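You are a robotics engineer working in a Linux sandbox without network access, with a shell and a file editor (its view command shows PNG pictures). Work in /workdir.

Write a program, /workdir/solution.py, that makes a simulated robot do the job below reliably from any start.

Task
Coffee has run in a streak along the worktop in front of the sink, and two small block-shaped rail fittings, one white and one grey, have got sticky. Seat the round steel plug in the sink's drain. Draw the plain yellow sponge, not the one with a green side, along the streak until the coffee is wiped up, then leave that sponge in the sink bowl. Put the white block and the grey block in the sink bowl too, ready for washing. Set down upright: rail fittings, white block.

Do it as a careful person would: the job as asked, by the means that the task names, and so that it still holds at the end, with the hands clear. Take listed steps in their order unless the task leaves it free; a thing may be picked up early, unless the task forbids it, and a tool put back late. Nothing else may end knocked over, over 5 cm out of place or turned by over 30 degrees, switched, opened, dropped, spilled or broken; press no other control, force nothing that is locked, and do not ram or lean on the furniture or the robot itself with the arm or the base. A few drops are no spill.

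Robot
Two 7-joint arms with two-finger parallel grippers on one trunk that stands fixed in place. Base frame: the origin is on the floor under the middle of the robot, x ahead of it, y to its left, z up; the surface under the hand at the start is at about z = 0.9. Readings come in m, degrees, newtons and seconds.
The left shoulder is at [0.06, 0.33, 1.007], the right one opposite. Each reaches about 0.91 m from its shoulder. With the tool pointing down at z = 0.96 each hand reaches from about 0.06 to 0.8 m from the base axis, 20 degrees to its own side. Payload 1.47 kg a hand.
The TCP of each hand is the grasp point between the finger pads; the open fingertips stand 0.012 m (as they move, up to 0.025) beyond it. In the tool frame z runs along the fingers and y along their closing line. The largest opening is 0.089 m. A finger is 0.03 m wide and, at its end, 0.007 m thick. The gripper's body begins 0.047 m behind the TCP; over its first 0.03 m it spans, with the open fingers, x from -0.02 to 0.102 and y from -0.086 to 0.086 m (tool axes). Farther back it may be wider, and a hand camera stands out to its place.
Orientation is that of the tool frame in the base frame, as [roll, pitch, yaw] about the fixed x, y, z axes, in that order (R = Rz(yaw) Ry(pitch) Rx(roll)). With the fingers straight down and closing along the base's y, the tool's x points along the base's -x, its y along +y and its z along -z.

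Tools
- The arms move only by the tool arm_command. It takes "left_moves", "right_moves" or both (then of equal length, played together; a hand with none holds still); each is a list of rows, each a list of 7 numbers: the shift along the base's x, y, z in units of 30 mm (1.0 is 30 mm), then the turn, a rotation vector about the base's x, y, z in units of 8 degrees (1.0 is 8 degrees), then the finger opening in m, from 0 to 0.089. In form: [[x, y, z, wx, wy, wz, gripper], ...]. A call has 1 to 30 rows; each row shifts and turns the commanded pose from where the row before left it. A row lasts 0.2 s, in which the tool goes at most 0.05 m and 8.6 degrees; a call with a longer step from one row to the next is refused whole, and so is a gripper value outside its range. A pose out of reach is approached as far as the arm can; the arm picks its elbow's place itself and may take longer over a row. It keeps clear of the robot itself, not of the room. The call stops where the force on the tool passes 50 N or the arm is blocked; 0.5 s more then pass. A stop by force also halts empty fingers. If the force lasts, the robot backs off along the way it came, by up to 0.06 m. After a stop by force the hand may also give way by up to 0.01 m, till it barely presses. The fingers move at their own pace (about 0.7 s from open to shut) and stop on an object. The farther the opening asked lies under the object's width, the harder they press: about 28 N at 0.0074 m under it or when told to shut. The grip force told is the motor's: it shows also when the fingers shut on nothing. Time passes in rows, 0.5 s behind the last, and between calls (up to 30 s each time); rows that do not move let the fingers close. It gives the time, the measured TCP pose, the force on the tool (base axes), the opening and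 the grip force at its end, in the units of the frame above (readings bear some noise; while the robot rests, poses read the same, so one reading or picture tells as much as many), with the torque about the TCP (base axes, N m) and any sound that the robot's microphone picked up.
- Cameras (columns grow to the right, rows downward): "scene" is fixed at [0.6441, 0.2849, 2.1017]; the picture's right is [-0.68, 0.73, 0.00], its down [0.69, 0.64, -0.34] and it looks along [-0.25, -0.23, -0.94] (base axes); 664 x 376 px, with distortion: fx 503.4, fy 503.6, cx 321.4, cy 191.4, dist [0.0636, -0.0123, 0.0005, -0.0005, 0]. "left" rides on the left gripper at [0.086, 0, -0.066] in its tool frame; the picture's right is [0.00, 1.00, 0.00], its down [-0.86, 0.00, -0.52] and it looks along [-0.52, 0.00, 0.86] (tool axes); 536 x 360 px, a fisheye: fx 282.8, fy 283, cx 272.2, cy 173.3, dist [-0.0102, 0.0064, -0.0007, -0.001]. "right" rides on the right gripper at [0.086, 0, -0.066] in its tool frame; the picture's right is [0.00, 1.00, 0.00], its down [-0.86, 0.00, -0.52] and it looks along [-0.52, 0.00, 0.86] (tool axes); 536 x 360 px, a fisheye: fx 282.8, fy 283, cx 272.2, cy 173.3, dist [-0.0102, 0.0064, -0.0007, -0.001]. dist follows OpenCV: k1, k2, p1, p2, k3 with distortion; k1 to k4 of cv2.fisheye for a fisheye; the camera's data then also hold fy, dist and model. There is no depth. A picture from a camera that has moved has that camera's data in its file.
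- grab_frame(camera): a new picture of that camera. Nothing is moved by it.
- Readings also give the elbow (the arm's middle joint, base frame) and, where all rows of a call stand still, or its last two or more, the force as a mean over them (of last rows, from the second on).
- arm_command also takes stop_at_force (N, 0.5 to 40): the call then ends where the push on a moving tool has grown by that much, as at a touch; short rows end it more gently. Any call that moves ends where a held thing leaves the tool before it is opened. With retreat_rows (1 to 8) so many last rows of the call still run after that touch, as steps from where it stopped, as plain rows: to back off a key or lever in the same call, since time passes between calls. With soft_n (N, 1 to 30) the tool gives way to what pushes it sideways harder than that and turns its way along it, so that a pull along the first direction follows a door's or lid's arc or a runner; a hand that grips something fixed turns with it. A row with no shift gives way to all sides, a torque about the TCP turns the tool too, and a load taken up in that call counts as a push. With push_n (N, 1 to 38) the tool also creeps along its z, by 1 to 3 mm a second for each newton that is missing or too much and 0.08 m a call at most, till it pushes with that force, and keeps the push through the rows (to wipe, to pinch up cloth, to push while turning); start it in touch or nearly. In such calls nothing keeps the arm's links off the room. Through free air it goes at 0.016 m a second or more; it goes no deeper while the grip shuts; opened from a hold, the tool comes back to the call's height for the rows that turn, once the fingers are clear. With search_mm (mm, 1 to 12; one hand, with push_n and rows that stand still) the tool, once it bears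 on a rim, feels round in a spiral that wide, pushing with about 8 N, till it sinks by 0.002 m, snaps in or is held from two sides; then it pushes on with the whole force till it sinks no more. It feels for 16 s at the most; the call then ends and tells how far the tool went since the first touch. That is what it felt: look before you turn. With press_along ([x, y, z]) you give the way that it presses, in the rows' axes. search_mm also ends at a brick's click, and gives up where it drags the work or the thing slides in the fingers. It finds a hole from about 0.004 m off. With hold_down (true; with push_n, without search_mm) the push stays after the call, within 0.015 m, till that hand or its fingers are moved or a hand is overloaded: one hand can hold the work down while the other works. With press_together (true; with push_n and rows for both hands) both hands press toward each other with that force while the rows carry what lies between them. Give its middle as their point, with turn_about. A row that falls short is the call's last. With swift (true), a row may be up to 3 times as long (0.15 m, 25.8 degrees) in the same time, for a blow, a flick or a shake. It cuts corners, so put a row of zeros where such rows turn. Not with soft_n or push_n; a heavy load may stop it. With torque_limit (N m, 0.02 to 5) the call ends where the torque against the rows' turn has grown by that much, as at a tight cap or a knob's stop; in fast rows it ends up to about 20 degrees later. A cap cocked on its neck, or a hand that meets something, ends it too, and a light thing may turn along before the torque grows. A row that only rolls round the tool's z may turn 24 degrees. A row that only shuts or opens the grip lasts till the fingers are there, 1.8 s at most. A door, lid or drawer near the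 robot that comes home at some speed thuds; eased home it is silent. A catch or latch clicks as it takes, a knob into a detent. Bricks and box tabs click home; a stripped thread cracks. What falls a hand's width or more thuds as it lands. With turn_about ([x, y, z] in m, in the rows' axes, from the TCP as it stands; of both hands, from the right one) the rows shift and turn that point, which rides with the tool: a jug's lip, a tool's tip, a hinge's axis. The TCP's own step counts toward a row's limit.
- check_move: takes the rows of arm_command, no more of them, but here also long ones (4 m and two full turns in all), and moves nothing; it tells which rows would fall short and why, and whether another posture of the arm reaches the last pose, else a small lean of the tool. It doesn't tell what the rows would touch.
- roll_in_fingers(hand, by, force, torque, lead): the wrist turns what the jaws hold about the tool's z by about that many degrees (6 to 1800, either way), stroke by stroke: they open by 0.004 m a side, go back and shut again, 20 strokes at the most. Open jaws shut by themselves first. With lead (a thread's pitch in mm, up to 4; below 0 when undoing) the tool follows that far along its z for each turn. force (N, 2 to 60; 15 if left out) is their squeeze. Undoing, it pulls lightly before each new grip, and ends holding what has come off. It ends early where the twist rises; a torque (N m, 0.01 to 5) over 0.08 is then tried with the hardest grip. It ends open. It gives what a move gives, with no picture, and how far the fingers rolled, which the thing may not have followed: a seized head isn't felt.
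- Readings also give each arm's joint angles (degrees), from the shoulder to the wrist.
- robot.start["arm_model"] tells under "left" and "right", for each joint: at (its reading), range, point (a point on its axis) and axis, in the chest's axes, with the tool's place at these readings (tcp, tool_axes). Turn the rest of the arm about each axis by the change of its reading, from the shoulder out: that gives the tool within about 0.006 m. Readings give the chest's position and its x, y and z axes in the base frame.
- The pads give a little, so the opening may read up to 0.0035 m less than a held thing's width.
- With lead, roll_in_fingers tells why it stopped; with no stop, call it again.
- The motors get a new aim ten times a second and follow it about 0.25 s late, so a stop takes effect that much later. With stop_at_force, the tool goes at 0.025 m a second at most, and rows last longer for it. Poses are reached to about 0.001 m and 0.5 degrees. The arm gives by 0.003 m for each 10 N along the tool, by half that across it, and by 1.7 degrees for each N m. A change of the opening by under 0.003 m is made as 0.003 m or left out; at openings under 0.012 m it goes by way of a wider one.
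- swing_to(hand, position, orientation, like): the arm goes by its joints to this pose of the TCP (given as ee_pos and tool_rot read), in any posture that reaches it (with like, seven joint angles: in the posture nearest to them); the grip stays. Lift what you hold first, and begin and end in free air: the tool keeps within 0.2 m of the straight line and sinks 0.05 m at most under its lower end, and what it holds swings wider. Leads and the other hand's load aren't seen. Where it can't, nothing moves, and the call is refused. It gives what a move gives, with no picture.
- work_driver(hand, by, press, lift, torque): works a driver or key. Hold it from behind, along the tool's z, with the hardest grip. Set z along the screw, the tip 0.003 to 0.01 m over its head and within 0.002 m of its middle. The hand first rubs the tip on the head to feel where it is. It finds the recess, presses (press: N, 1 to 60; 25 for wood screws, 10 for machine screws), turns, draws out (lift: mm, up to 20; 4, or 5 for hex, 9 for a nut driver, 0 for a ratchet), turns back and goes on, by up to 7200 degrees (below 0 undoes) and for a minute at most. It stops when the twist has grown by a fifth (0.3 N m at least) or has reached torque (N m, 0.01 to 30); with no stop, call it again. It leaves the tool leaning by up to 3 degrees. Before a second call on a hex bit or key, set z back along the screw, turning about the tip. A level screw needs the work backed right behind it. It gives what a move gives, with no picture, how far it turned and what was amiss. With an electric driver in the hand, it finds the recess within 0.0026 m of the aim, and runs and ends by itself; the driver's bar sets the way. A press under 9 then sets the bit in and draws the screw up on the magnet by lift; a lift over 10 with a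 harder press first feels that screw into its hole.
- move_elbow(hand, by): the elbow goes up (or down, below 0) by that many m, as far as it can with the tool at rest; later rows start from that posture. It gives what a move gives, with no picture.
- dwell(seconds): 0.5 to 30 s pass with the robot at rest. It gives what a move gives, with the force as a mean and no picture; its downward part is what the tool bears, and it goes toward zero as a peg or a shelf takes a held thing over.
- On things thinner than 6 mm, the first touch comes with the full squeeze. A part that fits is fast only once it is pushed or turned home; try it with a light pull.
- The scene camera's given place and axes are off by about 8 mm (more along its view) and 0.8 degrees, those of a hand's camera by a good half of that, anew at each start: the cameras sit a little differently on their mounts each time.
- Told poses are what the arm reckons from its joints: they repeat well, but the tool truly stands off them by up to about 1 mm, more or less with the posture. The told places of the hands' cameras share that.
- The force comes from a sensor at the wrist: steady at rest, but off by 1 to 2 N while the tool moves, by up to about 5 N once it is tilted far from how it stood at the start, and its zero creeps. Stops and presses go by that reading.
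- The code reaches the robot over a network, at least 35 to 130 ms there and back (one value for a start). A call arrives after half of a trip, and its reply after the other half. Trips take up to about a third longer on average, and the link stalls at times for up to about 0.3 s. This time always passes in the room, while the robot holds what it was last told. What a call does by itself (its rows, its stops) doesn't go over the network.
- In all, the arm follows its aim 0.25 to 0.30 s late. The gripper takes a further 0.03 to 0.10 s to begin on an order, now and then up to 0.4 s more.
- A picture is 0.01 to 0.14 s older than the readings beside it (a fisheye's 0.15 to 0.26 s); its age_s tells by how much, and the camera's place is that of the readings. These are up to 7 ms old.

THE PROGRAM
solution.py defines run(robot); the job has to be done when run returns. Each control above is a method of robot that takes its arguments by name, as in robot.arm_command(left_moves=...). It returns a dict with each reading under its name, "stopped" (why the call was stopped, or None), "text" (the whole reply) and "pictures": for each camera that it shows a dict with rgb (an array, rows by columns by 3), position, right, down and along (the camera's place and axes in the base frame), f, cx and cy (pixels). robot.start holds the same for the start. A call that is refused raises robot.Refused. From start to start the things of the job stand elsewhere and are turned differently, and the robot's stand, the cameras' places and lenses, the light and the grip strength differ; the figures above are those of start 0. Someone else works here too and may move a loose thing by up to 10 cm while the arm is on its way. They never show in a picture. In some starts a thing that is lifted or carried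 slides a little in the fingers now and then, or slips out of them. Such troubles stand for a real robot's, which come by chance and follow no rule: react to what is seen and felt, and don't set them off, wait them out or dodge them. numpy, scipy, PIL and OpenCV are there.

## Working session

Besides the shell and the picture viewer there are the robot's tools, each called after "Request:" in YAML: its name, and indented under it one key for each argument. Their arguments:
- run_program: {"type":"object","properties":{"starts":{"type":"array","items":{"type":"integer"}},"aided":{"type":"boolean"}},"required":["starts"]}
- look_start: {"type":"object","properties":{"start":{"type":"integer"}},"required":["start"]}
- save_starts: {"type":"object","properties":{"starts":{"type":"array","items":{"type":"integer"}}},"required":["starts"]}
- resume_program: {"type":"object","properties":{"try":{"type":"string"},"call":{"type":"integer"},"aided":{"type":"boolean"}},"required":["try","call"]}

Start 0 reads:
time: 0.0
left_ee_pos: [0.3738, 0.1164, 1.1557]
left_tool_rot: [-179.9, 0.1, -180.0]
left_force: [0.0, 0.0, 0.0]
left_torque: [0.0, 0.0, 0.0]
left_opening: 0.0887
left_finger_force: 0.1
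left_joint angles: [60.9, -18.1, -20.8, 102.9, -6.4, 94.0, -139.4]
left_elbow: [0.055, 0.3779, 1.3011]
right_ee_pos: [0.3495, -0.1771, 1.1351]
right_tool_rot: [180.0, 0.0, 180.0]
right_force: [0.0, 0.0, 0.0]
right_torque: [0.0, 0.0, 0.0]
right_opening: 0.0887
right_finger_force: 0.1
right_joint angles: [61.7, -30.7, -23.0, 114.8, -11.6, 93.8, -139.2]
right_elbow: [0.0272, -0.435, 1.284]
chest position: [0.0001, -0.0001, 1.0072]
chest axes: [[1.0, -0.0002, 0.0], [0.0002, 1.0, 0.0], [0.0, 0.0, 1.0]]
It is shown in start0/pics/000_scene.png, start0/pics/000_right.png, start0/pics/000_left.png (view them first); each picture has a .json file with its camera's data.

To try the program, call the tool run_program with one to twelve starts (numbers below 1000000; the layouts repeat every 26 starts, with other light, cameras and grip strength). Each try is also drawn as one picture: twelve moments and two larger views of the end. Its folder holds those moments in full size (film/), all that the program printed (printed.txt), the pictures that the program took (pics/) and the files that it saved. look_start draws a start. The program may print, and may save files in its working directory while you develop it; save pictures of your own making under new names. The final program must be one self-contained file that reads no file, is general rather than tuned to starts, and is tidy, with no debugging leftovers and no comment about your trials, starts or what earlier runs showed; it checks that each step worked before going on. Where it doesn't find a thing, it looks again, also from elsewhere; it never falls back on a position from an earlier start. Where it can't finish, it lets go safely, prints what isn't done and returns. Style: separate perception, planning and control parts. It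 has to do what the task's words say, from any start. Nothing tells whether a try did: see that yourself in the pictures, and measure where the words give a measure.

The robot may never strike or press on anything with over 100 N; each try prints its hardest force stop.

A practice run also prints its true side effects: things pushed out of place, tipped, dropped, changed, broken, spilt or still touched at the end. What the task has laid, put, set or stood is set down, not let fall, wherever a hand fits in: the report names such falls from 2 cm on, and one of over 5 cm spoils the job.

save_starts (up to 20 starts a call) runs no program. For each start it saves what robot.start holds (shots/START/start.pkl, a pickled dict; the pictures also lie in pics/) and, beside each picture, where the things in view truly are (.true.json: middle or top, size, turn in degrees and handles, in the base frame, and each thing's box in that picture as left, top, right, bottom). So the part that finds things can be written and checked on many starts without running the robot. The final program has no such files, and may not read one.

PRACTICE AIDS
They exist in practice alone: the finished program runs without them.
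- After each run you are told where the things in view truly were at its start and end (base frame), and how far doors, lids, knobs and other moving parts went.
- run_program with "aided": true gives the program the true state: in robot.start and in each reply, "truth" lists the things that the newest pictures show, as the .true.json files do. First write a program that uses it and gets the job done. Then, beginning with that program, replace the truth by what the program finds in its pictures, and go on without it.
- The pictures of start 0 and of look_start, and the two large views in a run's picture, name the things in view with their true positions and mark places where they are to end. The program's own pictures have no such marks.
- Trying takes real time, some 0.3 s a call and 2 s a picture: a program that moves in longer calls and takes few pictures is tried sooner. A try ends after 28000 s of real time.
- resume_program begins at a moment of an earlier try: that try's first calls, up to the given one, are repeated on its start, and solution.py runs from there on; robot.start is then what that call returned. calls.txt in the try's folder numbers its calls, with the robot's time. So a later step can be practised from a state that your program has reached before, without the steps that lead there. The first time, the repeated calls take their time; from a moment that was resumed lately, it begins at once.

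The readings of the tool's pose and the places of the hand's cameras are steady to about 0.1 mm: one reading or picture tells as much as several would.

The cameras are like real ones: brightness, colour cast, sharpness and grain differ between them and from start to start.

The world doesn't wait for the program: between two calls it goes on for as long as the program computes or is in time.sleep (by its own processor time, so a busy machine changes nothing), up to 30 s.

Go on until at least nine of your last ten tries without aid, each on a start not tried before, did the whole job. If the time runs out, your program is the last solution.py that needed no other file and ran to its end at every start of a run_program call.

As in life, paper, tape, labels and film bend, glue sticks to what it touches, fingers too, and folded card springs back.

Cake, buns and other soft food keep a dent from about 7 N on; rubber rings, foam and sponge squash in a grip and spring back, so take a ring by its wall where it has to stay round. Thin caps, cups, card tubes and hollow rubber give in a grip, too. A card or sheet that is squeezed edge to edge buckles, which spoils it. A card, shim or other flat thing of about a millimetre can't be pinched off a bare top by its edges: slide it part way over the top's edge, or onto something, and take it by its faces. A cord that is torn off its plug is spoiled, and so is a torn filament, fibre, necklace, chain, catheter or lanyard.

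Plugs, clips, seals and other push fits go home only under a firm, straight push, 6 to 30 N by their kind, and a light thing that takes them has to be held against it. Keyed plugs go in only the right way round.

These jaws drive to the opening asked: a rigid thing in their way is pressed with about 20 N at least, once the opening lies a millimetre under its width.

```bash
cd /workdir; ls -laR . | head -50; cat start0/pics/*.json; nproc; python3 -V; python3 -c "import cv2, scipy, numpy; print(cv2.__version__, scipy.__version__, numpy.__version__)"
```

```text
.:
total 16
drwxr-xr-x  4 agent agent 4096 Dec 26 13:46 .
drwxr-xr-x 22 root  root  4096 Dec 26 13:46 ..
drwxr-xr-x  2 agent agent 4096 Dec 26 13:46 pics
drwxr-xr-x  3 agent agent 4096 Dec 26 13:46 start0

./pics:
total 8
drwxr-xr-x 2 agent agent 4096 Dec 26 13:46 .
drwxr-xr-x 4 agent agent 4096 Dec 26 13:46 ..

./start0:
total 12
drwxr-xr-x 3 agent agent 4096 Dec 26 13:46 .
drwxr-xr-x 4 agent agent 4096 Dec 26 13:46 ..
drwxr-xr-x 2 agent agent 4096 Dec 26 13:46 pics

./start0/pics:
total 1000
drwxr-xr-x 2 agent agent   4096 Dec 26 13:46 .
drwxr-xr-x 3 agent agent   4096 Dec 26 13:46 ..
-rw-r--r-- 1 agent agent    272 Jan  1  1970 000_left.json
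-rw-r--r-- 1 agent agent 321705 Jan  1  1970 000_left.png
-rw-r--r-- 1 agent agent    273 Jan  1  1970 000_right.json
-rw-r--r-- 1 agent agent 264202 Jan  1  1970 000_right.png
-rw-r--r-- 1 agent agent    277 Jan  1  1970 000_scene.json
-rw-r--r-- 1 agent agent 411965 Jan  1  1970 000_scene.png
{"position": [0.2865, 0.1154, 1.2226], "right": [-0.001, 1.0, -0.0029], "down": [0.8545, 0.0023, 0.5194], "along": [0.5194, -0.002, -0.8545], "f": 282.8, "cx": 272.2, "cy": 173.3, "fy": 283.0, "dist": [-0.0102, 0.0064, -0.0007, -0.001], "model": "fisheye", "age_s": 0.166}{"position": [0.2619, -0.1774, 1.2013], "right": [0.0001, 1.0, -0.0021], "down": [0.8555, 0.001, 0.5177], "along": [0.5177, -0.0019, -0.8555], "f": 282.8, "cx": 272.2, "cy": 173.3, "fy": 283.0, "dist": [-0.0102, 0.0064, -0.0007, -0.001], "model": "fisheye", "age_s": 0.189}{"position": [0.6441, 0.2849, 2.1017], "right": [-0.6805, 0.7327, 0.0], "down": [0.6881, 0.6391, -0.3437], "along": [-0.2518, -0.2339, -0.9391], "f": 503.4, "cx": 321.4, "cy": 191.4, "fy": 503.6, "dist": [0.0636, -0.0123, 0.0005, -0.0005, 0], "model": "radial", "age_s": 0.131}2
Python 3.13.15
4.12.0 1.16.1 2.3.5
```

View /workdir/start0/pics/000_scene.png

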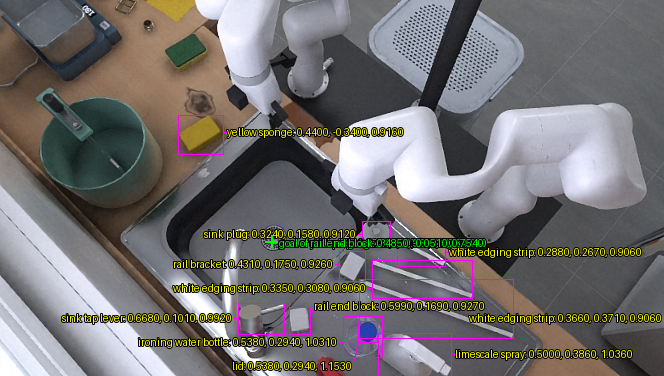

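View /workdir/start0/pics/000_right.png

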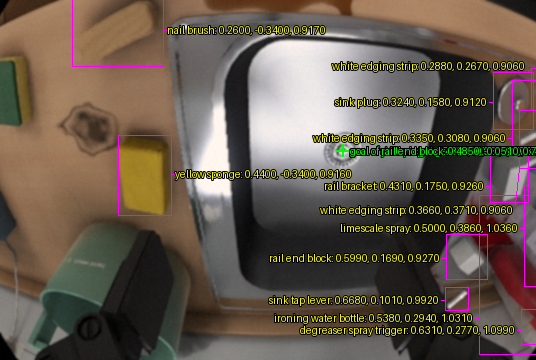

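View /workdir/start0/pics/000_left.png

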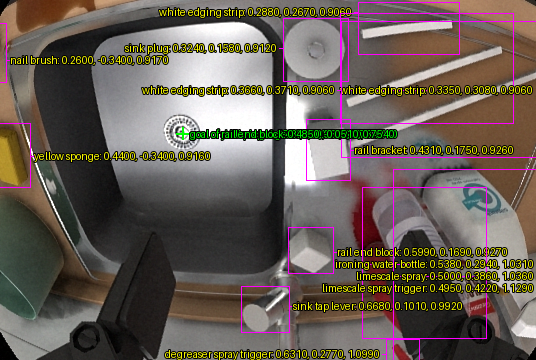

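Request:
save_starts:
  starts: [0,1,2,3,4,5,6,7,8,9,10,11,12,13,14,15,16,17,18,19]

```text
shots/0: start.pkl, pics/000_scene.true.json, pics/000_right.true.json, pics/000_left.true.json
shots/1: start.pkl, pics/000_scene.true.json, pics/000_right.true.json, pics/000_left.true.json
shots/2: start.pkl, pics/000_scene.true.json, pics/000_right.true.json, pics/000_left.true.json
shots/3: start.pkl, pics/000_scene.true.json, pics/000_right.true.json, pics/000_left.true.json
shots/4: start.pkl, pics/000_scene.true.json, pics/000_right.true.json, pics/000_left.true.json
shots/5: start.pkl, pics/000_scene.true.json, pics/000_right.true.json, pics/000_left.true.json
shots/6: start.pkl, pics/000_scene.true.json, pics/000_right.true.json, pics/000_left.true.json
shots/7: start.pkl, pics/000_scene.true.json, pics/000_right.true.json, pics/000_left.true.json
shots/8: start.pkl, pics/000_scene.true.json, pics/000_right.true.json, pics/000_left.true.json
shots/9: start.pkl, pics/000_scene.true.json, pics/000_right.true.json, pics/000_left.true.json
shots/10: start.pkl, pics/000_scene.true.json, pics/000_right.true.json, pics/000_left.true.json
shots/11: start.pkl, pics/000_scene.true.json, pics/000_right.true.json, pics/000_left.true.json
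shots/12: start.pkl, pics/000_scene.true.json, pics/000_right.true.json, pics/000_left.true.json
shots/13: start.pkl, pics/000_scene.true.json, pics/000_right.true.json, pics/000_left.true.json
shots/14: start.pkl, pics/000_scene.true.json, pics/000_right.true.json, pics/000_left.true.json
shots/15: start.pkl, pics/000_scene.true.json, pics/000_right.true.json, pics/000_left.true.json
shots/16: start.pkl, pics/000_scene.true.json, pics/000_right.true.json, pics/000_left.true.json
shots/17: start.pkl, pics/000_scene.true.json, pics/000_right.true.json, pics/000_left.true.json
shots/18: start.pkl, pics/000_scene.true.json, pics/000_right.true.json, pics/000_left.true.json
shots/19: start.pkl, pics/000_scene.true.json, pics/000_right.true.json, pics/000_left.true.json
```

Request:
save_starts:
  starts: [20,21,22,23,24,25]

```text
shots/20: start.pkl, pics/000_scene.true.json, pics/000_right.true.json, pics/000_left.true.json
shots/21: start.pkl, pics/000_scene.true.json, pics/000_right.true.json, pics/000_left.true.json
shots/22: start.pkl, pics/000_scene.true.json, pics/000_right.true.json, pics/000_left.true.json
shots/23: start.pkl, pics/000_scene.true.json, pics/000_right.true.json, pics/000_left.true.json
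shots/24: start.pkl, pics/000_scene.true.json, pics/000_right.true.json, pics/000_left.true.json
shots/25: start.pkl, pics/000_scene.true.json, pics/000_right.true.json, pics/000_left.true.json
```

```bash
cd /workdir; ls shots/0 shots/0/pics; cat shots/0/pics/000_scene.true.json; echo; python3 -c "
import pickle
d=pickle.load(open('shots/0/start.pkl','rb'))
for k,v in d.items():
    if k=='pictures':
        for c,p in v.items(): print(c,{a:(b if a!='rgb' else b.shape) for a,b in p.items()})
    else: print(k,repr(v))
"
```

```text
shots/0:
pics
start.pkl

shots/0/pics:
000_left.json
000_left.png
000_left.true.json
000_right.json
000_right.png
000_right.true.json
000_scene.json
000_scene.png
000_scene.true.json
{"time_s": 0.0, "things": [{"name": "sink plug", "centre": [0.324, 0.158, 0.912], "size": [0.068, 0.068, 0.017], "yaw": -88.0, "tilt": 0, "foot_top_z": [0.904, 0.921], "box": [362, 221, 390, 246]}, {"name": "sink drain", "top": [0.485, -0.051, 0.754], "size": [0.024, 0.024], "yaw": -90.0}, {"name": "yellow sponge", "centre": [0.44, -0.34, 0.916], "corners": [[0.489, -0.32, 0.918], [0.4, -0.305, 0.918], [0.39, -0.36, 0.918], [0.48, -0.376, 0.918]], "top_z": 0.932, "box": [178, 115, 223, 154]}, {"name": "sink bowl", "top": [0.485, -0.051, 0.754], "size": [0.3, 0.34], "yaw": -90.0}, {"name": "rail bracket", "centre": [0.431, 0.175, 0.926], "size": [0.056, 0.04, 0.044], "yaw": -166.0, "tilt": 0, "foot_top_z": [0.904, 0.948], "box": [339, 251, 365, 281]}, {"name": "rail end block", "centre": [0.599, 0.169, 0.927], "size": [0.048, 0.04, 0.046], "yaw": 54.0, "tilt": 0, "foot_top_z": [0.904, 0.95], "box": [289, 307, 310, 334]}, {"name": "lid", "centre": [0.538, 0.294, 1.153], "size": [0.033, 0.033, 0.016], "yaw": -76.0, "tilt": 0, "foot_top_z": [1.145, 1.161], "box": [358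, 321, 377, 342]}, {"name": "ironing water bottle", "centre": [0.538, 0.294, 1.031], "size": [0.07, 0.07, 0.254], "yaw": -76.0, "tilt": 0, "foot_top_z": [0.904, 1.158], "box": [343, 316, 382, 357]}, {"name": "nail brush", "centre": [0.26, -0.34, 0.917], "size": [0.095, 0.036, 0.034], "yaw": -75.0, "tilt": 0, "foot_top_z": [0.9, 0.934]}, {"name": "white edging strip", "centre": [0.288, 0.267, 0.906], "size": [0.119, 0.01, 0.004], "yaw": -75.0, "tilt": 0, "foot_top_z": [0.904, 0.908], "box": [397, 239, 445, 266]}, {"name": "degreaser spray trigger", "centre": [0.631, 0.277, 1.099], "handles": [[0.63, 0.271, 1.089]], "moves": "turns", "axis": [0.99, -0.14, 0.0], "pivot": [0.631, 0.282, 1.114], "now": -0.0, "shut_open": [0.0, 24.0]}, {"name": "white edging strip", "centre": [0.335, 0.308, 0.906], "size": [0.238, 0.01, 0.004], "yaw": -66.0, "tilt": 0, "foot_top_z": [0.904, 0.908], "box": [372, 260, 472, 298]}, {"name": "limescale spray trigger", "centre": [0.495, 0.422, 1.129], "handles": [[0.494, 0.428, 1.119]], "moves": "turns", "axis": [-0.99, -0.14, 0.0], "pivot": [0.496, 0.416, 1.148], "now": -0.0, "shut_open": [0.0, 24.0]}, {"name": "limescale spray", "centre": [0.5, 0.386, 1.036], "size": [0.106, 0.055, 0.264], "yaw": -82.0, "tilt": 0, "foot_top_z": [0.904, 1.168], "box": [378, 333, 451, 380]}, {"name": "sink tap lever", "centre": [0.668, 0.101, 0.992], "handles": [[0.617, 0.123, 0.997]], "moves": "turns", "axis": [0.45, 0.52, -0.72], "pivot": [0.679, 0.11, 0.978], "now": -0.0, "shut_open": [0.0, 60.0], "box": [238, 303, 284, 334]}, {"name": "white edging strip", "centre": [0.366, 0.371, 0.906], "size": [0.357, 0.01, 0.004], "yaw": -66.0, "tilt": 0, "foot_top_z": [0.904, 0.908], "box": [359, 279, 513, 338]}]}
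stopped None
text 'time: 0.0\nleft_ee_pos: [0.3738, 0.1164, 1.1557]\nleft_tool_rot: [-179.9, 0.1, -180.0]\nleft_force: [0.0, 0.0, 0.0]\nleft_torque: [0.0, 0.0, 0.0]\nleft_opening: 0.0887\nleft_finger_force: 0.1\nleft_joint angles: [60.9, -18.1, -20.8, 102.9, -6.4, 94.0, -139.4]\nleft_elbow: [0.055, 0.3779, 1.3011]\nright_ee_pos: [0.3495, -0.1771, 1.1351]\nright_tool_rot: [180.0, 0.0, 180.0]\nright_force: [0.0, 0.0, 0.0]\nright_torque: [0.0, 0.0, 0.0]\nright_opening: 0.0887\nright_finger_force: 0.1\nright_joint angles: [61.7, -30.7, -23.0, 114.8, -11.6, 93.8, -139.2]\nright_elbow: [0.0272, -0.435, 1.284]\nchest position: [0.0001, -0.0001, 1.0072]\nchest axes: [[1.0, -0.0002, 0.0], [0.0002, 1.0, 0.0], [0.0, 0.0, 1.0]]'
time 0.0
left_ee_pos [0.3738, 0.1164, 1.1557]
left_tool_rot [-179.9, 0.1, -180.0]
left_force [0.0, 0.0, 0.0]
left_torque [0.0, 0.0, 0.0]
left_opening 0.0887
left_finger_force 0.1
left_joint angles [60.9, -18.1, -20.8, 102.9, -6.4, 94.0, -139.4]
left_elbow [0.055, 0.3779, 1.3011]
right_ee_pos [0.3495, -0.1771, 1.1351]
right_tool_rot [180.0, 0.0, 180.0]
right_force [0.0, 0.0, 0.0]
right_torque [0.0, 0.0, 0.0]
right_opening 0.0887
right_finger_force 0.1
right_joint angles [61.7, -30.7, -23.0, 114.8, -11.6, 93.8, -139.2]
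right_elbow [0.0272, -0.435, 1.284]
chest position [0.0001, -0.0001, 1.0072]
chest axes [[1.0, -0.0002, 0.0], [0.0002, 1.0, 0.0], [0.0, 0.0, 1.0]]
scene {'position': array([0.6441, 0.2849, 2.1017]), 'right': array([-0.6805,  0.7327,  0.    ]), 'down': array([ 0.6881,  0.6391, -0.3437]), 'along': array([-0.2518, -0.2339, -0.9391]), 'f': 503.4, 'cx': 321.4, 'cy': 191.4, 'fy': 503.6, 'dist': array([ 0.0636, -0.0123,  0.0005, -0.0005,  0.    ]), 'model': 'radial', 'age_s': 0.131, 'rgb': (376, 664, 3)}
right {'position': array([ 0.2619, -0.1774,  1.2013]), 'right': array([ 1.0e-04,  1.0e+00, -2.1e-03]), 'down': array([0.8555, 0.001 , 0.5177]), 'along': array([ 0.5177, -0.0019, -0.8555]), 'f': 282.8, 'cx': 272.2, 'cy': 173.3, 'fy': 283.0, 'dist': array([-0.0102,  0.0064, -0.0007, -0.001 ]), 'model': 'fisheye', 'age_s': 0.189, 'rgb': (360, 536, 3)}
left {'position': array([0.2865, 0.1154, 1.2226]), 'right': array([-0.001 ,  1.    , -0.0029]), 'down': array([0.8545, 0.0023, 0.5194]), 'along': array([ 0.5194, -0.002 , -0.8545]), 'f': 282.8, 'cx': 272.2, 'cy': 173.3, 'fy': 283.0, 'dist': array([-0.0102,  0.0064, -0.0007, -0.001 ]), 'model': 'fisheye', 'age_s': 0.166, 'rgb': (360, 536, 3)}
arm_model {'left': {'at': [60.9, -18.15, -20.84, 102.85, -6.39, 94.02, -139.41], 'range': [[-175.0, 175.0], [-116.0, 118.0], [-175.0, 175.0], [-3.0, 181.0], [-175.0, 175.0], [-95.0, 178.0], [-175.0, 175.0]], 'point': [[0.06, 0.33, 0.0], [0.06, 0.33, 0.0], [0.0156, 0.4097, 0.2784], [0.0546, 0.3781, 0.2937], [0.3155, 0.1662, 0.3953], [0.3155, 0.1662, 0.3953], [0.3735, 0.1167, 0.2985]], 'axis': [[0.0, 0.0, -1.0], [0.8738, 0.4864, 0.0], [0.1515, -0.2722, -0.9503], [0.6521, 0.7499, -0.1108], [-0.7579, 0.6483, -0.0724], [0.65, 0.7599, 0.0002], [-0.0019, 0.0013, 1.0]], 'slides': [False, False, False, False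, False, False, False], 'tcp': [0.3738, 0.1165, 0.1487], 'tool_axes': [[-1.0, -0.0008, -0.0019], [-0.0008, 1.0, -0.0013], [0.0019, -0.0013, -1.0]]}, 'right': {'at': [61.65, -30.73, -23.05, 114.85, -11.59, 93.76, -139.17], 'range': [[-175.0, 175.0], [-116.0, 118.0], [-175.0, 175.0], [-3.0, 181.0], [-175.0, 175.0], [-95.0, 178.0], [-175.0, 175.0]], 'point': [[0.06, -0.33, 0.0], [0.06, -0.33, 0.0], [-0.0111, -0.4618, 0.2518], [0.0267, -0.435, 0.2765], [0.2918, -0.2267, 0.3748], [0.2918, -0.2267, 0.3748], [0.3494, -0.1771, 0.2778]], 'axis': [[0.0, 0.0, 1.0], [-0.8801, 0.4748, 0.0], [-0.2426, -0.4498, 0.8596], [-0.6501, 0.733, 0.2001], [0.7554, 0.652, 0.0656], [-0.6534, 0.757, -0.0004], [0.0002, -0.0004, -1.0]], 'slides': [False, False, False, False, False, False, False], 'tcp': [0.3494, -0.1771, 0.128], 'tool_axes': [[-1.0, 0.0005, -0.0002], [0.0005, 1.0, -0.0004], [0.0002, -0.0004, -1.0]]}}
```

```bash
cd /workdir; mkdir -p dev; cat > dev/summ.py <<'E'
import json,glob,pickle
for s in range(26):
    th={}
    for c in ['scene','left','right']:
        for t in json.load(open(f'shots/{s}/pics/000_{c}.true.json'))['things']:
            th[(t['name'],tuple(t.get('centre',t.get('top'))))]=t
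    d=pickle.load(open(f'shots/{s}/start.pkl','rb'))
    print('==',s,d['left_ee_pos'],d['right_ee_pos'],d['pictures']['scene']['position'],d['chest position'])
    for k,t in sorted(th.items()):
        print('   ',t['name'],k[1],t.get('size'),t.get('yaw'),t.get('tilt'),t.get('foot_top_z',t.get('top_z')))
E
python3 dev/summ.py | head -230
```

```text
== 0 [0.3738, 0.1164, 1.1557] [0.3495, -0.1771, 1.1351] [0.6441 0.2849 2.1017] [0.0001, -0.0001, 1.0072]
    degreaser spray trigger (0.631, 0.277, 1.099) None None None None
    ironing water bottle (0.538, 0.294, 1.031) [0.07, 0.07, 0.254] -76.0 0 [0.904, 1.158]
    lid (0.538, 0.294, 1.153) [0.033, 0.033, 0.016] -76.0 0 [1.145, 1.161]
    limescale spray (0.5, 0.386, 1.036) [0.106, 0.055, 0.264] -82.0 0 [0.904, 1.168]
    limescale spray trigger (0.495, 0.422, 1.129) None None None None
    nail brush (0.26, -0.34, 0.917) [0.095, 0.036, 0.034] -75.0 0 [0.9, 0.934]
    rail bracket (0.431, 0.175, 0.926) [0.056, 0.04, 0.044] -166.0 0 [0.904, 0.948]
    rail end block (0.599, 0.169, 0.927) [0.048, 0.04, 0.046] 54.0 0 [0.904, 0.95]
    sink bowl (0.485, -0.051, 0.754) [0.3, 0.34] -90.0 None None
    sink drain (0.485, -0.051, 0.754) [0.024, 0.024] -90.0 None None
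    sink plug (0.324, 0.158, 0.912) [0.068, 0.068, 0.017] -88.0 0 [0.904, 0.921]
    sink tap lever (0.668, 0.101, 0.992) None None None None
    white edging strip (0.288, 0.267, 0.906) [0.119, 0.01, 0.004] -75.0 0 [0.904, 0.908]
    white edging strip (0.335, 0.308, 0.906) [0.238, 0.01, 0.004] -66.0 0 [0.904, 0.908]
    white edging strip (0.366, 0.371, 0.906) [0.357, 0.01, 0.004] -66.0 0 [0.904, 0.908]
    yellow sponge (0.44, -0.34, 0.916) None None None 0.932
== 1 [0.4039, 0.2263, 1.1999] [0.312, -0.0723, 1.2352] [ 0.5784 -0.2051  1.8548] [-0.0001, 0.0002, 1.0071]
    degreaser spray (0.635, 0.358, 1.018) [0.092, 0.048, 0.228] 82.0 0 [0.904, 1.132]
    degreaser spray trigger (0.631, 0.327, 1.099) None None None None
    ironing water bottle (0.538, 0.344, 1.031) [0.07, 0.07, 0.254] -76.0 0 [0.904, 1.158]
    lid (0.538, 0.344, 1.153) [0.033, 0.033, 0.016] -76.0 0 [1.145, 1.161]
    limescale spray (0.5, 0.436, 1.036) [0.106, 0.055, 0.264] -82.0 0 [0.904, 1.168]
    limescale spray trigger (0.495, 0.472, 1.129) None None None None
    rail bracket (0.416, 0.451, 0.926) [0.056, 0.04, 0.044] 104.0 0 [0.904, 0.948]
    rail end block (0.57, 0.248, 0.927) [0.048, 0.04, 0.046] 112.0 0 [0.904, 0.95]
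    sink bowl (0.485, -0.001, 0.754) [0.3, 0.34] -90.0 None None
    sink drain (0.485, -0.001, 0.754) [0.024, 0.024] -90.0 None None
    sink plug (0.353, 0.225, 0.912) [0.068, 0.068, 0.017] 93.0 0 [0.904, 0.921]
    sink tap lever (0.668, 0.151, 0.992) None None None None
    white edging strip (0.288, 0.317, 0.906) [0.119, 0.01, 0.004] -75.0 0 [0.904, 0.908]
    white edging strip (0.335, 0.358, 0.906) [0.238, 0.01, 0.004] -66.0 0 [0.904, 0.908]
    white edging strip (0.366, 0.421, 0.906) [0.357, 0.01, 0.004] -66.0 0 [0.904, 0.908]
    yellow sponge (0.44, -0.29, 0.916) None None None 0.932
== 2 [0.3263, 0.2168, 1.1713] [0.3801, -0.0951, 1.1769] [0.4943 0.078  1.8139] [-0.0001, -0.0, 1.0071]
    degreaser spray (0.635, 0.358, 1.018) [0.092, 0.048, 0.228] 82.0 0 [0.904, 1.132]
    degreaser spray trigger (0.631, 0.327, 1.099) None None None None
    ironing water bottle (0.538, 0.344, 1.031) [0.07, 0.07, 0.254] -76.0 0 [0.904, 1.158]
    lid (0.538, 0.344, 1.153) [0.033, 0.033, 0.016] -76.0 0 [1.145, 1.161]
    limescale spray (0.5, 0.436, 1.036) [0.106, 0.055, 0.264] -82.0 0 [0.904, 1.168]
    limescale spray trigger (0.495, 0.472, 1.129) None None None None
    nail brush (0.26, -0.29, 0.917) [0.095, 0.036, 0.034] -75.0 0 [0.9, 0.934]
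    rail bracket (0.485, 0.242, 0.926) [0.056, 0.04, 0.044] -155.0 0 [0.904, 0.948]
    rail end block (0.636, 0.241, 0.927) [0.048, 0.04, 0.046] -93.0 0 [0.904, 0.95]
    sink bowl (0.485, -0.001, 0.754) [0.3, 0.34] -90.0 None None
    sink drain (0.485, -0.001, 0.754) [0.024, 0.024] -90.0 None None
    sink plug (0.345, 0.228, 0.912) [0.068, 0.068, 0.017] -90.0 0 [0.904, 0.921]
    white edging strip (0.288, 0.318, 0.906) [0.119, 0.01, 0.004] -75.0 0 [0.904, 0.908]
    white edging strip (0.335, 0.359, 0.906) [0.238, 0.01, 0.004] -66.0 0 [0.904, 0.908]
    white edging strip (0.366, 0.421, 0.906) [0.357, 0.01, 0.004] -66.0 0 [0.904, 0.908]
    yellow sponge (0.44, -0.29, 0.916) None None None 0.932
== 3 [0.3702, 0.1275, 1.193] [0.3504, -0.1744, 1.1397] [ 0.6134 -0.4764  2.0871] [-0.0, 0.0, 1.007]
    degreaser spray trigger (0.631, 0.277, 1.099) None None None None
    ironing water bottle (0.538, 0.294, 1.031) [0.07, 0.07, 0.254] -76.0 0 [0.904, 1.158]
    lid (0.538, 0.294, 1.153) [0.033, 0.033, 0.016] -76.0 0 [1.145, 1.161]
    limescale spray (0.5, 0.386, 1.036) [0.106, 0.055, 0.264] -82.0 0 [0.904, 1.168]
    limescale spray trigger (0.495, 0.422, 1.129) None None None None
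    nail brush (0.26, -0.34, 0.917) [0.095, 0.036, 0.034] -75.0 0 [0.9, 0.934]
    rail bracket (0.427, 0.181, 0.926) [0.056, 0.04, 0.044] -152.0 0 [0.904, 0.948]
    rail end block (0.623, 0.158, 0.927) [0.048, 0.04, 0.046] 127.0 0 [0.904, 0.95]
    sink bowl (0.485, -0.051, 0.754) [0.3, 0.34] -90.0 None None
    sink drain (0.485, -0.051, 0.754) [0.024, 0.024] -90.0 None None
    sink plug (0.336, 0.166, 0.912) [0.068, 0.068, 0.017] -92.0 0 [0.904, 0.921]
    sink tap lever (0.668, 0.101, 0.992) None None None None
    white edging strip (0.288, 0.267, 0.906) [0.119, 0.01, 0.004] -75.0 0 [0.904, 0.908]
    white edging strip (0.335, 0.308, 0.906) [0.238, 0.01, 0.004] -66.0 0 [0.904, 0.908]
    white edging strip (0.366, 0.371, 0.906) [0.357, 0.01, 0.004] -66.0 0 [0.904, 0.908]
    yellow sponge (0.44, -0.34, 0.916) None None None 0.932
== 4 [0.3534, 0.169, 1.1402] [0.362, -0.1489, 1.1554] [0.3864 0.035  1.8416] [-0.0001, -0.0001, 1.0069]
    degreaser spray (0.635, 0.308, 1.018) [0.092, 0.048, 0.228] 82.0 0 [0.904, 1.132]
    degreaser spray trigger (0.631, 0.277, 1.099) None None None None
    ironing water bottle (0.538, 0.294, 1.031) [0.07, 0.07, 0.254] -76.0 0 [0.904, 1.158]
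    lid (0.538, 0.294, 1.153) [0.033, 0.033, 0.016] -76.0 0 [1.145, 1.161]
    limescale spray (0.5, 0.386, 1.036) [0.106, 0.055, 0.264] -82.0 0 [0.904, 1.168]
    limescale spray trigger (0.495, 0.422, 1.129) None None None None
    nail brush (0.26, -0.34, 0.917) [0.095, 0.036, 0.034] -75.0 0 [0.9, 0.934]
    rail bracket (0.486, 0.189, 0.926) [0.056, 0.04, 0.044] 113.0 0 [0.904, 0.948]
    rail end block (0.57, 0.166, 0.927) [0.048, 0.04, 0.046] -128.0 0 [0.904, 0.95]
    sink bowl (0.485, -0.051, 0.754) [0.3, 0.34] -90.0 None None
    sink drain (0.485, -0.051, 0.754) [0.024, 0.024] -90.0 None None
    sink plug (0.291, 0.162, 0.912) [0.068, 0.068, 0.017] -92.0 0 [0.904, 0.921]
    white edging strip (0.288, 0.267, 0.906) [0.119, 0.01, 0.004] -75.0 0 [0.904, 0.908]
    white edging strip (0.335, 0.308, 0.906) [0.238, 0.01, 0.004] -66.0 0 [0.904, 0.908]
    white edging strip (0.366, 0.371, 0.906) [0.357, 0.01, 0.004] -66.0 0 [0.904, 0.908]
    yellow sponge (0.44, -0.34, 0.916) None None None 0.932
== 5 [0.3465, 0.1821, 1.1789] [0.3594, -0.1556, 1.146] [0.7081 0.3074 2.1056] [-0.0001, 0.0001, 1.0071]
    degreaser spray (0.635, 0.308, 1.018) [0.092, 0.048, 0.228] 82.0 0 [0.904, 1.132]
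    degreaser spray trigger (0.631, 0.277, 1.099) None None None None
    ironing water bottle (0.538, 0.294, 1.031) [0.07, 0.07, 0.254] -76.0 0 [0.904, 1.158]
    lid (0.538, 0.294, 1.153) [0.033, 0.033, 0.016] -76.0 0 [1.145, 1.161]
    limescale spray (0.5, 0.386, 1.036) [0.106, 0.055, 0.264] -82.0 0 [0.904, 1.168]
    limescale spray trigger (0.495, 0.422, 1.129) None None None None
    nail brush (0.26, -0.34, 0.917) [0.095, 0.036, 0.034] -75.0 0 [0.9, 0.934]
    rail bracket (0.45, 0.262, 0.926) [0.056, 0.04, 0.044] -138.0 0 [0.904, 0.948]
    rail end block (0.641, 0.166, 0.927) [0.048, 0.04, 0.046] 151.0 0 [0.904, 0.95]
    sink bowl (0.485, -0.051, 0.754) [0.3, 0.34] -90.0 None None
    sink drain (0.485, -0.051, 0.754) [0.024, 0.024] -90.0 None None
    sink plug (0.345, 0.178, 0.912) [0.068, 0.068, 0.017] -90.0 0 [0.904, 0.921]
    white edging strip (0.288, 0.267, 0.906) [0.119, 0.01, 0.004] -75.0 0 [0.904, 0.908]
    white edging strip (0.335, 0.308, 0.906) [0.238, 0.01, 0.004] -66.0 0 [0.904, 0.908]
    white edging strip (0.365, 0.371, 0.906) [0.357, 0.01, 0.004] -67.0 0 [0.904, 0.908]
    yellow sponge (0.44, -0.34, 0.916) None None None 0.932
== 6 [0.3758, 0.112, 1.2309] [0.365, -0.1416, 1.1502] [0.5679 0.1747 2.1489] [0.0001, 0.0001, 1.007]
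    degreaser spray (0.635, 0.308, 1.018) [0.092, 0.048, 0.228] 82.0 0 [0.904, 1.132]
    degreaser spray trigger (0.631, 0.277, 1.099) None None None None
    ironing water bottle (0.538, 0.294, 1.031) [0.07, 0.07, 0.254] -76.0 0 [0.904, 1.158]
    lid (0.538, 0.294, 1.153) [0.033, 0.033, 0.016] -76.0 0 [1.145, 1.161]
    limescale spray (0.5, 0.386, 1.036) [0.106, 0.055, 0.264] -82.0 0 [0.904, 1.168]
    limescale spray trigger (0.495, 0.422, 1.129) None None None None
    nail brush (0.26, -0.34, 0.917) [0.095, 0.036, 0.034] -75.0 0 [0.9, 0.934]
    rail bracket (0.487, 0.198, 0.926) [0.056, 0.04, 0.044] -139.0 0 [0.904, 0.948]
    rail end block (0.628, 0.178, 0.927) [0.048, 0.04, 0.046] 126.0 0 [0.904, 0.95]
    sink bowl (0.485, -0.051, 0.754) [0.3, 0.34] -90.0 None None
    sink drain (0.485, -0.051, 0.754) [0.024, 0.024] -90.0 None None
    sink plug (0.396, 0.162, 0.912) [0.068, 0.068, 0.017] -13.0 0 [0.904, 0.921]
    sink tap lever (0.668, 0.101, 0.992) None None None None
    white edging strip (0.288, 0.267, 0.906) [0.119, 0.01, 0.004] -75.0 0 [0.904, 0.908]
    white edging strip (0.335, 0.308, 0.906) [0.238, 0.01, 0.004] -66.0 0 [0.904, 0.908]
    yellow sponge (0.44, -0.34, 0.916) None None None 0.932
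== 7 [0.3568, 0.1611, 1.1386] [0.3625, -0.148, 1.1918] [0.4931 0.0585 1.8255] [-0.0002, 0.0, 1.0073]
    degreaser spray (0.635, 0.308, 1.018) [0.092, 0.048, 0.228] 82.0 0 [0.904, 1.132]
    degreaser spray trigger (0.631, 0.277, 1.099) None None None None
    ironing water bottle (0.538, 0.294, 1.031) [0.07, 0.07, 0.254] -76.0 0 [0.904, 1.158]
    lid (0.538, 0.294, 1.153) [0.033, 0.033, 0.016] -76.0 0 [1.145, 1.161]
    limescale spray (0.5, 0.386, 1.036) [0.106, 0.055, 0.264] -82.0 0 [0.904, 1.168]
    limescale spray trigger (0.495, 0.422, 1.129) None None None None
    nail brush (0.26, -0.34, 0.917) [0.095, 0.036, 0.034] -75.0 0 [0.9, 0.934]
    rail bracket (0.453, 0.185, 0.926) [0.056, 0.04, 0.044] -175.0 0 [0.904, 0.948]
    rail end block (0.633, 0.182, 0.927) [0.048, 0.04, 0.046] 147.0 0 [0.904, 0.95]
    sink bowl (0.485, -0.051, 0.754) [0.3, 0.34] -90.0 None None
    sink drain (0.485, -0.051, 0.754) [0.024, 0.024] -90.0 None None
    sink plug (0.345, 0.178, 0.912) [0.068, 0.068, 0.017] -90.0 0 [0.904, 0.921]
    white edging strip (0.288, 0.267, 0.906) [0.119, 0.01, 0.004] -75.0 0 [0.904, 0.908]
    white edging strip (0.335, 0.308, 0.906) [0.238, 0.01, 0.004] -66.0 0 [0.904, 0.908]
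    white edging strip (0.366, 0.371, 0.906) [0.357, 0.01, 0.004] -66.0 0 [0.904, 0.908]
    yellow sponge (0.44, -0.34, 0.916) None None None 0.932
== 8 [0.3421, 0.1907, 1.1946] [0.3644, -0.144, 1.1967] [0.5037 0.0594 1.858 ] [-0.0001, 0.0, 1.0069]
    degreaser spray (0.635, 0.308, 1.018) [0.092, 0.048, 0.228] 82.0 0 [0.904, 1.132]
    degreaser spray trigger (0.631, 0.277, 1.099) None None None None
    ironing water bottle (0.538, 0.294, 1.031) [0.07, 0.07, 0.254] -76.0 0 [0.904, 1.158]
    lid (0.538, 0.294, 1.153) [0.033, 0.033, 0.016] -76.0 0 [1.145, 1.161]
    limescale spray (0.5, 0.386, 1.036) [0.106, 0.055, 0.264] -82.0 0 [0.904, 1.168]
    limescale spray trigger (0.495, 0.422, 1.129) None None None None
    nail brush (0.26, -0.34, 0.917) [0.095, 0.036, 0.034] -75.0 0 [0.9, 0.934]
    rail bracket (0.423, 0.338, 0.926) [0.056, 0.04, 0.044] -99.0 0 [0.904, 0.948]
    rail end block (0.588, 0.203, 0.927) [0.048, 0.04, 0.046] -37.0 0 [0.904, 0.95]
    sink bowl (0.485, -0.051, 0.754) [0.3, 0.34] -90.0 None None
    sink drain (0.485, -0.051, 0.754) [0.024, 0.024] -90.0 None None
    sink plug (0.317, 0.163, 0.912) [0.068, 0.068, 0.017] -12.0 0 [0.904, 0.921]
    white edging strip (0.288, 0.267, 0.906) [0.119, 0.01, 0.004] -75.0 0 [0.904, 0.908]
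    white edging strip (0.335, 0.308, 0.906) [0.238, 0.01, 0.004] -66.0 0 [0.904, 0.908]
    white edging strip (0.366, 0.371, 0.906) [0.357, 0.01, 0.004] -66.0 0 [0.904, 0.908]
    yellow sponge (0.44, -0.34, 0.916) None None None 0.932
== 9 [0.373, 0.1193, 1.2273] [0.3514, -0.1725, 1.2252] [ 0.7003 -0.3955  2.1063] [-0.0, -0.0001, 1.0071]
    degreaser spray (0.635, 0.258, 1.018) [0.092, 0.048, 0.228] 82.0 0 [0.904, 1.132]
    degreaser spray trigger (0.631, 0.227, 1.099) None None None None
    ironing water bottle (0.538, 0.244, 1.031) [0.07, 0.07, 0.254] -76.0 0 [0.904, 1.158]
    lid (0.538, 0.244, 1.153) [0.033, 0.033, 0.016] -76.0 0 [1.145, 1.161]
    limescale spray (0.5, 0.336, 1.036) [0.106, 0.055, 0.264] -82.0 0 [0.904, 1.168]
    limescale spray trigger (0.495, 0.372, 1.129) None None None None
    rail bracket (0.435, 0.246, 0.926) [0.056, 0.04, 0.044] -103.0 0 [0.904, 0.948]
    rail end block (0.469, 0.114, 0.927) [0.048, 0.04, 0.046] -16.0 0 [0.904, 0.95]
    sink bowl (0.485, -0.101, 0.754) [0.3, 0.34] -90.0 None None
    sink drain (0.485, -0.101, 0.754) [0.024, 0.024] -90.0 None None
    sink plug (0.315, 0.12, 0.912) [0.068, 0.068, 0.017] -95.0 0 [0.904, 0.921]
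    sink tap lever (0.668, 0.051, 0.992) None None None None
    white edging strip (0.288, 0.217, 0.906) [0.119, 0.01, 0.004] -75.0 0 [0.904, 0.908]
    white edging strip (0.335, 0.258, 0.906) [0.238, 0.01, 0.004] -66.0 0 [0.904, 0.908]
    white edging strip (0.365, 0.321, 0.906) [0.357, 0.01, 0.004] -66.0 0 [0.904, 0.908]
    yellow sponge (0.44, -0.39, 0.916) None None None 0.932
== 10 [0.3469, 0.1808, 1.1928] [0.3762, -0.1092, 1.1721] [ 0.3647 -0.3025  2.1606] [0.0, -0.0001, 1.0072]
    degreaser spray trigger (0.631, 0.327, 1.099) None None None None
    ironing water bottle (0.538, 0.344, 1.031) [0.07, 0.07, 0.254] -76.0 0 [0.904, 1.158]
    lid (0.538, 0.344, 1.153) [0.033, 0.033, 0.016] -76.0 0 [1.145, 1.161]
    limescale spray (0.5, 0.436, 1.036) [0.106, 0.055, 0.264] -82.0 0 [0.904, 1.168]
    limescale spray trigger (0.495, 0.472, 1.129) None None None None
    nail brush (0.26, -0.29, 0.917) [0.095, 0.036, 0.034] -75.0 0 [0.9, 0.934]
    rail bracket (0.449, 0.326, 0.926) [0.056, 0.04, 0.044] -137.0 0 [0.904, 0.948]
    rail end block (0.531, 0.255, 0.927) [0.048, 0.04, 0.046] -11.0 0 [0.904, 0.95]
    sink bowl (0.485, -0.001, 0.754) [0.3, 0.34] -90.0 None None
    sink drain (0.485, -0.001, 0.754) [0.024, 0.024] -90.0 None None
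    sink plug (0.285, 0.214, 0.912) [0.068, 0.068, 0.017] 89.0 0 [0.904, 0.921]
    sink tap lever (0.668, 0.151, 0.992) None None None None
    white edging strip (0.288, 0.317, 0.906) [0.119, 0.01, 0.004] -75.0 0 [0.904, 0.908]
    white edging strip (0.335, 0.358, 0.906) [0.238, 0.01, 0.004] -66.0 0 [0.904, 0.908]
    white edging strip (0.366, 0.421, 0.906) [0.357, 0.01, 0.004] -66.0 0 [0.904, 0.908]
    yellow sponge (0.44, -0.29, 0.916) None None None 0.932
== 11 [0.3377, 0.1979, 1.2233] [0.3697, -0.1278, 1.2298] [0.6045 0.1337 2.1879] [0.0, 0.0001, 1.007]
    degreaser spray trigger (0.631, 0.327, 1.099) None None None None
    ironing water bottle (0.538, 0.344, 1.031) [0.07, 0.07, 0.254] -76.0 0 [0.904, 1.158]
    lid (0.538, 0.344, 1.153) [0.033, 0.033, 0.016] -76.0 0 [1.145, 1.161]
    limescale spray (0.5, 0.436, 1.036) [0.106, 0.055, 0.264] -82.0 0 [0.904, 1.168]
    limescale spray trigger (0.495, 0.472, 1.129) None None None None
    nail brush (0.26, -0.29, 0.917) [0.095, 0.036, 0.034] -75.0 0 [0.9, 0.934]
    rail bracket (0.449, 0.316, 0.926) [0.056, 0.04, 0.044] -80.0 0 [0.904, 0.948]
    rail end block (0.657, 0.26, 0.927) [0.048, 0.04, 0.046] -2.0 0 [0.904, 0.95]
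    sink bowl (0.485, -0.001, 0.754) [0.3, 0.34] -90.0 None None
    sink drain (0.485, -0.001, 0.754) [0.024, 0.024] -90.0 None None
    sink plug (0.345, 0.228, 0.912) [0.068, 0.068, 0.017] -90.0 0 [0.904, 0.921]
    sink tap lever (0.668, 0.151, 0.992) None None None None
    white edging strip (0.288, 0.317, 0.906) [0.119, 0.01, 0.004] -75.0 0 [0.904, 0.908]
    white edging strip (0.335, 0.358, 0.906) [0.238, 0.01, 0.004] -66.0 0 [0.904, 0.908]
    white edging strip (0.366, 0.421, 0.906) [0.357, 0.01, 0.004] -66.0 0 [0.904, 0.908]
    yellow sponge (0.44, -0.29, 0.916) None None None 0.932
== 12 [0.3639, 0.1448, 1.1699] [0.3613, -0.1509, 1.2161] [0.4772 0.0053 1.8293] [0.0001, 0.0, 1.0069]
    degreaser spray trigger (0.631, 0.277, 1.099) None None None None
    ironing water bottle (0.538, 0.294, 1.031) [0.07, 0.07, 0.254] -76.0 0 [0.904, 1.158]
    lid (0.538, 0.294, 1.153) [0.033, 0.033, 0.016] -76.0 0 [1.145, 1.161]
    limescale spray (0.5, 0.386, 1.036) [0.106, 0.055, 0.264] -82.0 0 [0.904, 1.168]
    limescale spray trigger (0.495, 0.422, 1.129) None None None None
    nail brush (0.26, -0.34, 0.917) [0.095, 0.036, 0.034] -75.0 0 [0.9, 0.934]
    rail bracket (0.469, 0.192, 0.926) [0.056, 0.04, 0.044] 3.0 0 [0.904, 0.948]
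    rail end block (0.628, 0.186, 0.927) [0.048, 0.04, 0.046] -7.0 0 [0.904, 0.95]
    sink bowl (0.485, -0.051, 0.754) [0.3, 0.34] -90.0 None None
    sink drain (0.485, -0.051, 0.754) [0.024, 0.024] -90.0 None None
    sink plug (0.345, 0.178, 0.912) [0.068, 0.068, 0.017] -90.0 0 [0.904, 0.921]
    sink tap lever (0.668, 0.101, 0.992) None None None None
    white edging strip (0.288, 0.267, 0.906) [0.119, 0.01, 0.004] -75.0 0 [0.904, 0.908]
    white edging strip (0.335, 0.308, 0.906) [0.238, 0.01, 0.004] -66.0 0 [0.904, 0.908]
    white edging strip (0.366, 0.371, 0.906) [0.357, 0.01, 0.004] -66.0 0 [0.904, 0.908]
    yellow sponge (0.44, -0.34, 0.916) None None None 0.932
== 13 [0.3477, 0.1805, 1.2086] [0.342, -0.1887, 1.1566] [0.5616 0.1114 1.7963] [-0.0001, -0.0001, 1.0069]
    degreaser spray (0.635, 0.308, 1.018) [0.092, 0.048, 0.228] 82.0 0 [0.904, 1.132]
    degreaser spray trigger (0.631, 0.277, 1.099) None None None None
    ironing water bottle (0.538, 0.294, 1.031) [0.07, 0.07, 0.254] -76.0 0 [0.904, 1.158]
    lid (0.538, 0.294, 1.153) [0.033, 0.033, 0.016] -76.0 0 [1.145, 1.161]
    limescale spray (0.5, 0.386, 1.036) [0.106, 0.055, 0.264] -82.0 0 [0.904, 1.168]
    limescale spray trigger (0.495, 0.422, 1.129) None None None None
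    nail brush (0.26, -0.34, 0.917) [0.095, 0.036, 0.034] -75.0 0 [0.9, 0.934]
    rail bracket (0.46, 0.205, 0.926) [0.056, 0.04, 0.044] -90.0 0 [0.904, 0.948]Traceback (most recent call last):
  File "/workdir/dev/summ.py", line 10, in <module>
    print('   ',t['name'],k[1],t.get('size'),t.get('yaw'),t.get('tilt'),t.get('foot_top_z',t.get('top_z')))
    ~~~~~^^^^^^^^^^^^^^^^^^^^^^^^^^^^^^^^^^^^^^^^^^^^^^^^^^^^^^^^^^^^^^^^^^^^^^^^^^^^^^^^^^^^^^^^^^^^^^^^^^
BrokenPipeError: [Errno 32] Broken pipe
```

```bash
cd /workdir; cat > dev/mont.py <<'E'
import cv2,numpy as np,sys
def mont(files,cols,out,scale=1.0):
    ims=[cv2.imread(f) for f in files]
    h=max(i.shape[0] for i in ims);w=max(i.shape[1] for i in ims)
    rows=(len(ims)+cols-1)//cols
    M=np.zeros((rows*h,cols*w,3),np.uint8)
    for k,i in enumerate(ims):
        i=i.copy(); cv2.putText(i,files[k][-34:],(5,15),0,0.45,(0,0,255),1)
        M[k//cols*h:k//cols*h+i.shape[0],k%cols*w:k%cols*w+i.shape[1]]=i
    if scale!=1: M=cv2.resize(M,None,fx=scale,fy=scale,interpolation=cv2.INTER_CUBIC if scale>1 else cv2.INTER_AREA)
    cv2.imwrite(out,M)
if __name__=='__main__':
    mont(sys.argv[4:],int(sys.argv[2]),sys.argv[1],float(sys.argv[3]))
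E
python3 dev/mont.py dev/m1.png 3 1 shots/{0..8}/pics/000_scene.png;python3 dev/mont.py dev/m2.png 3 1 shots/{9..17}/pics/000_scene.png;python3 dev/mont.py dev/m3.png 3 1 shots/{18..25}/pics/000_scene.png
```

```text
(no output)
```

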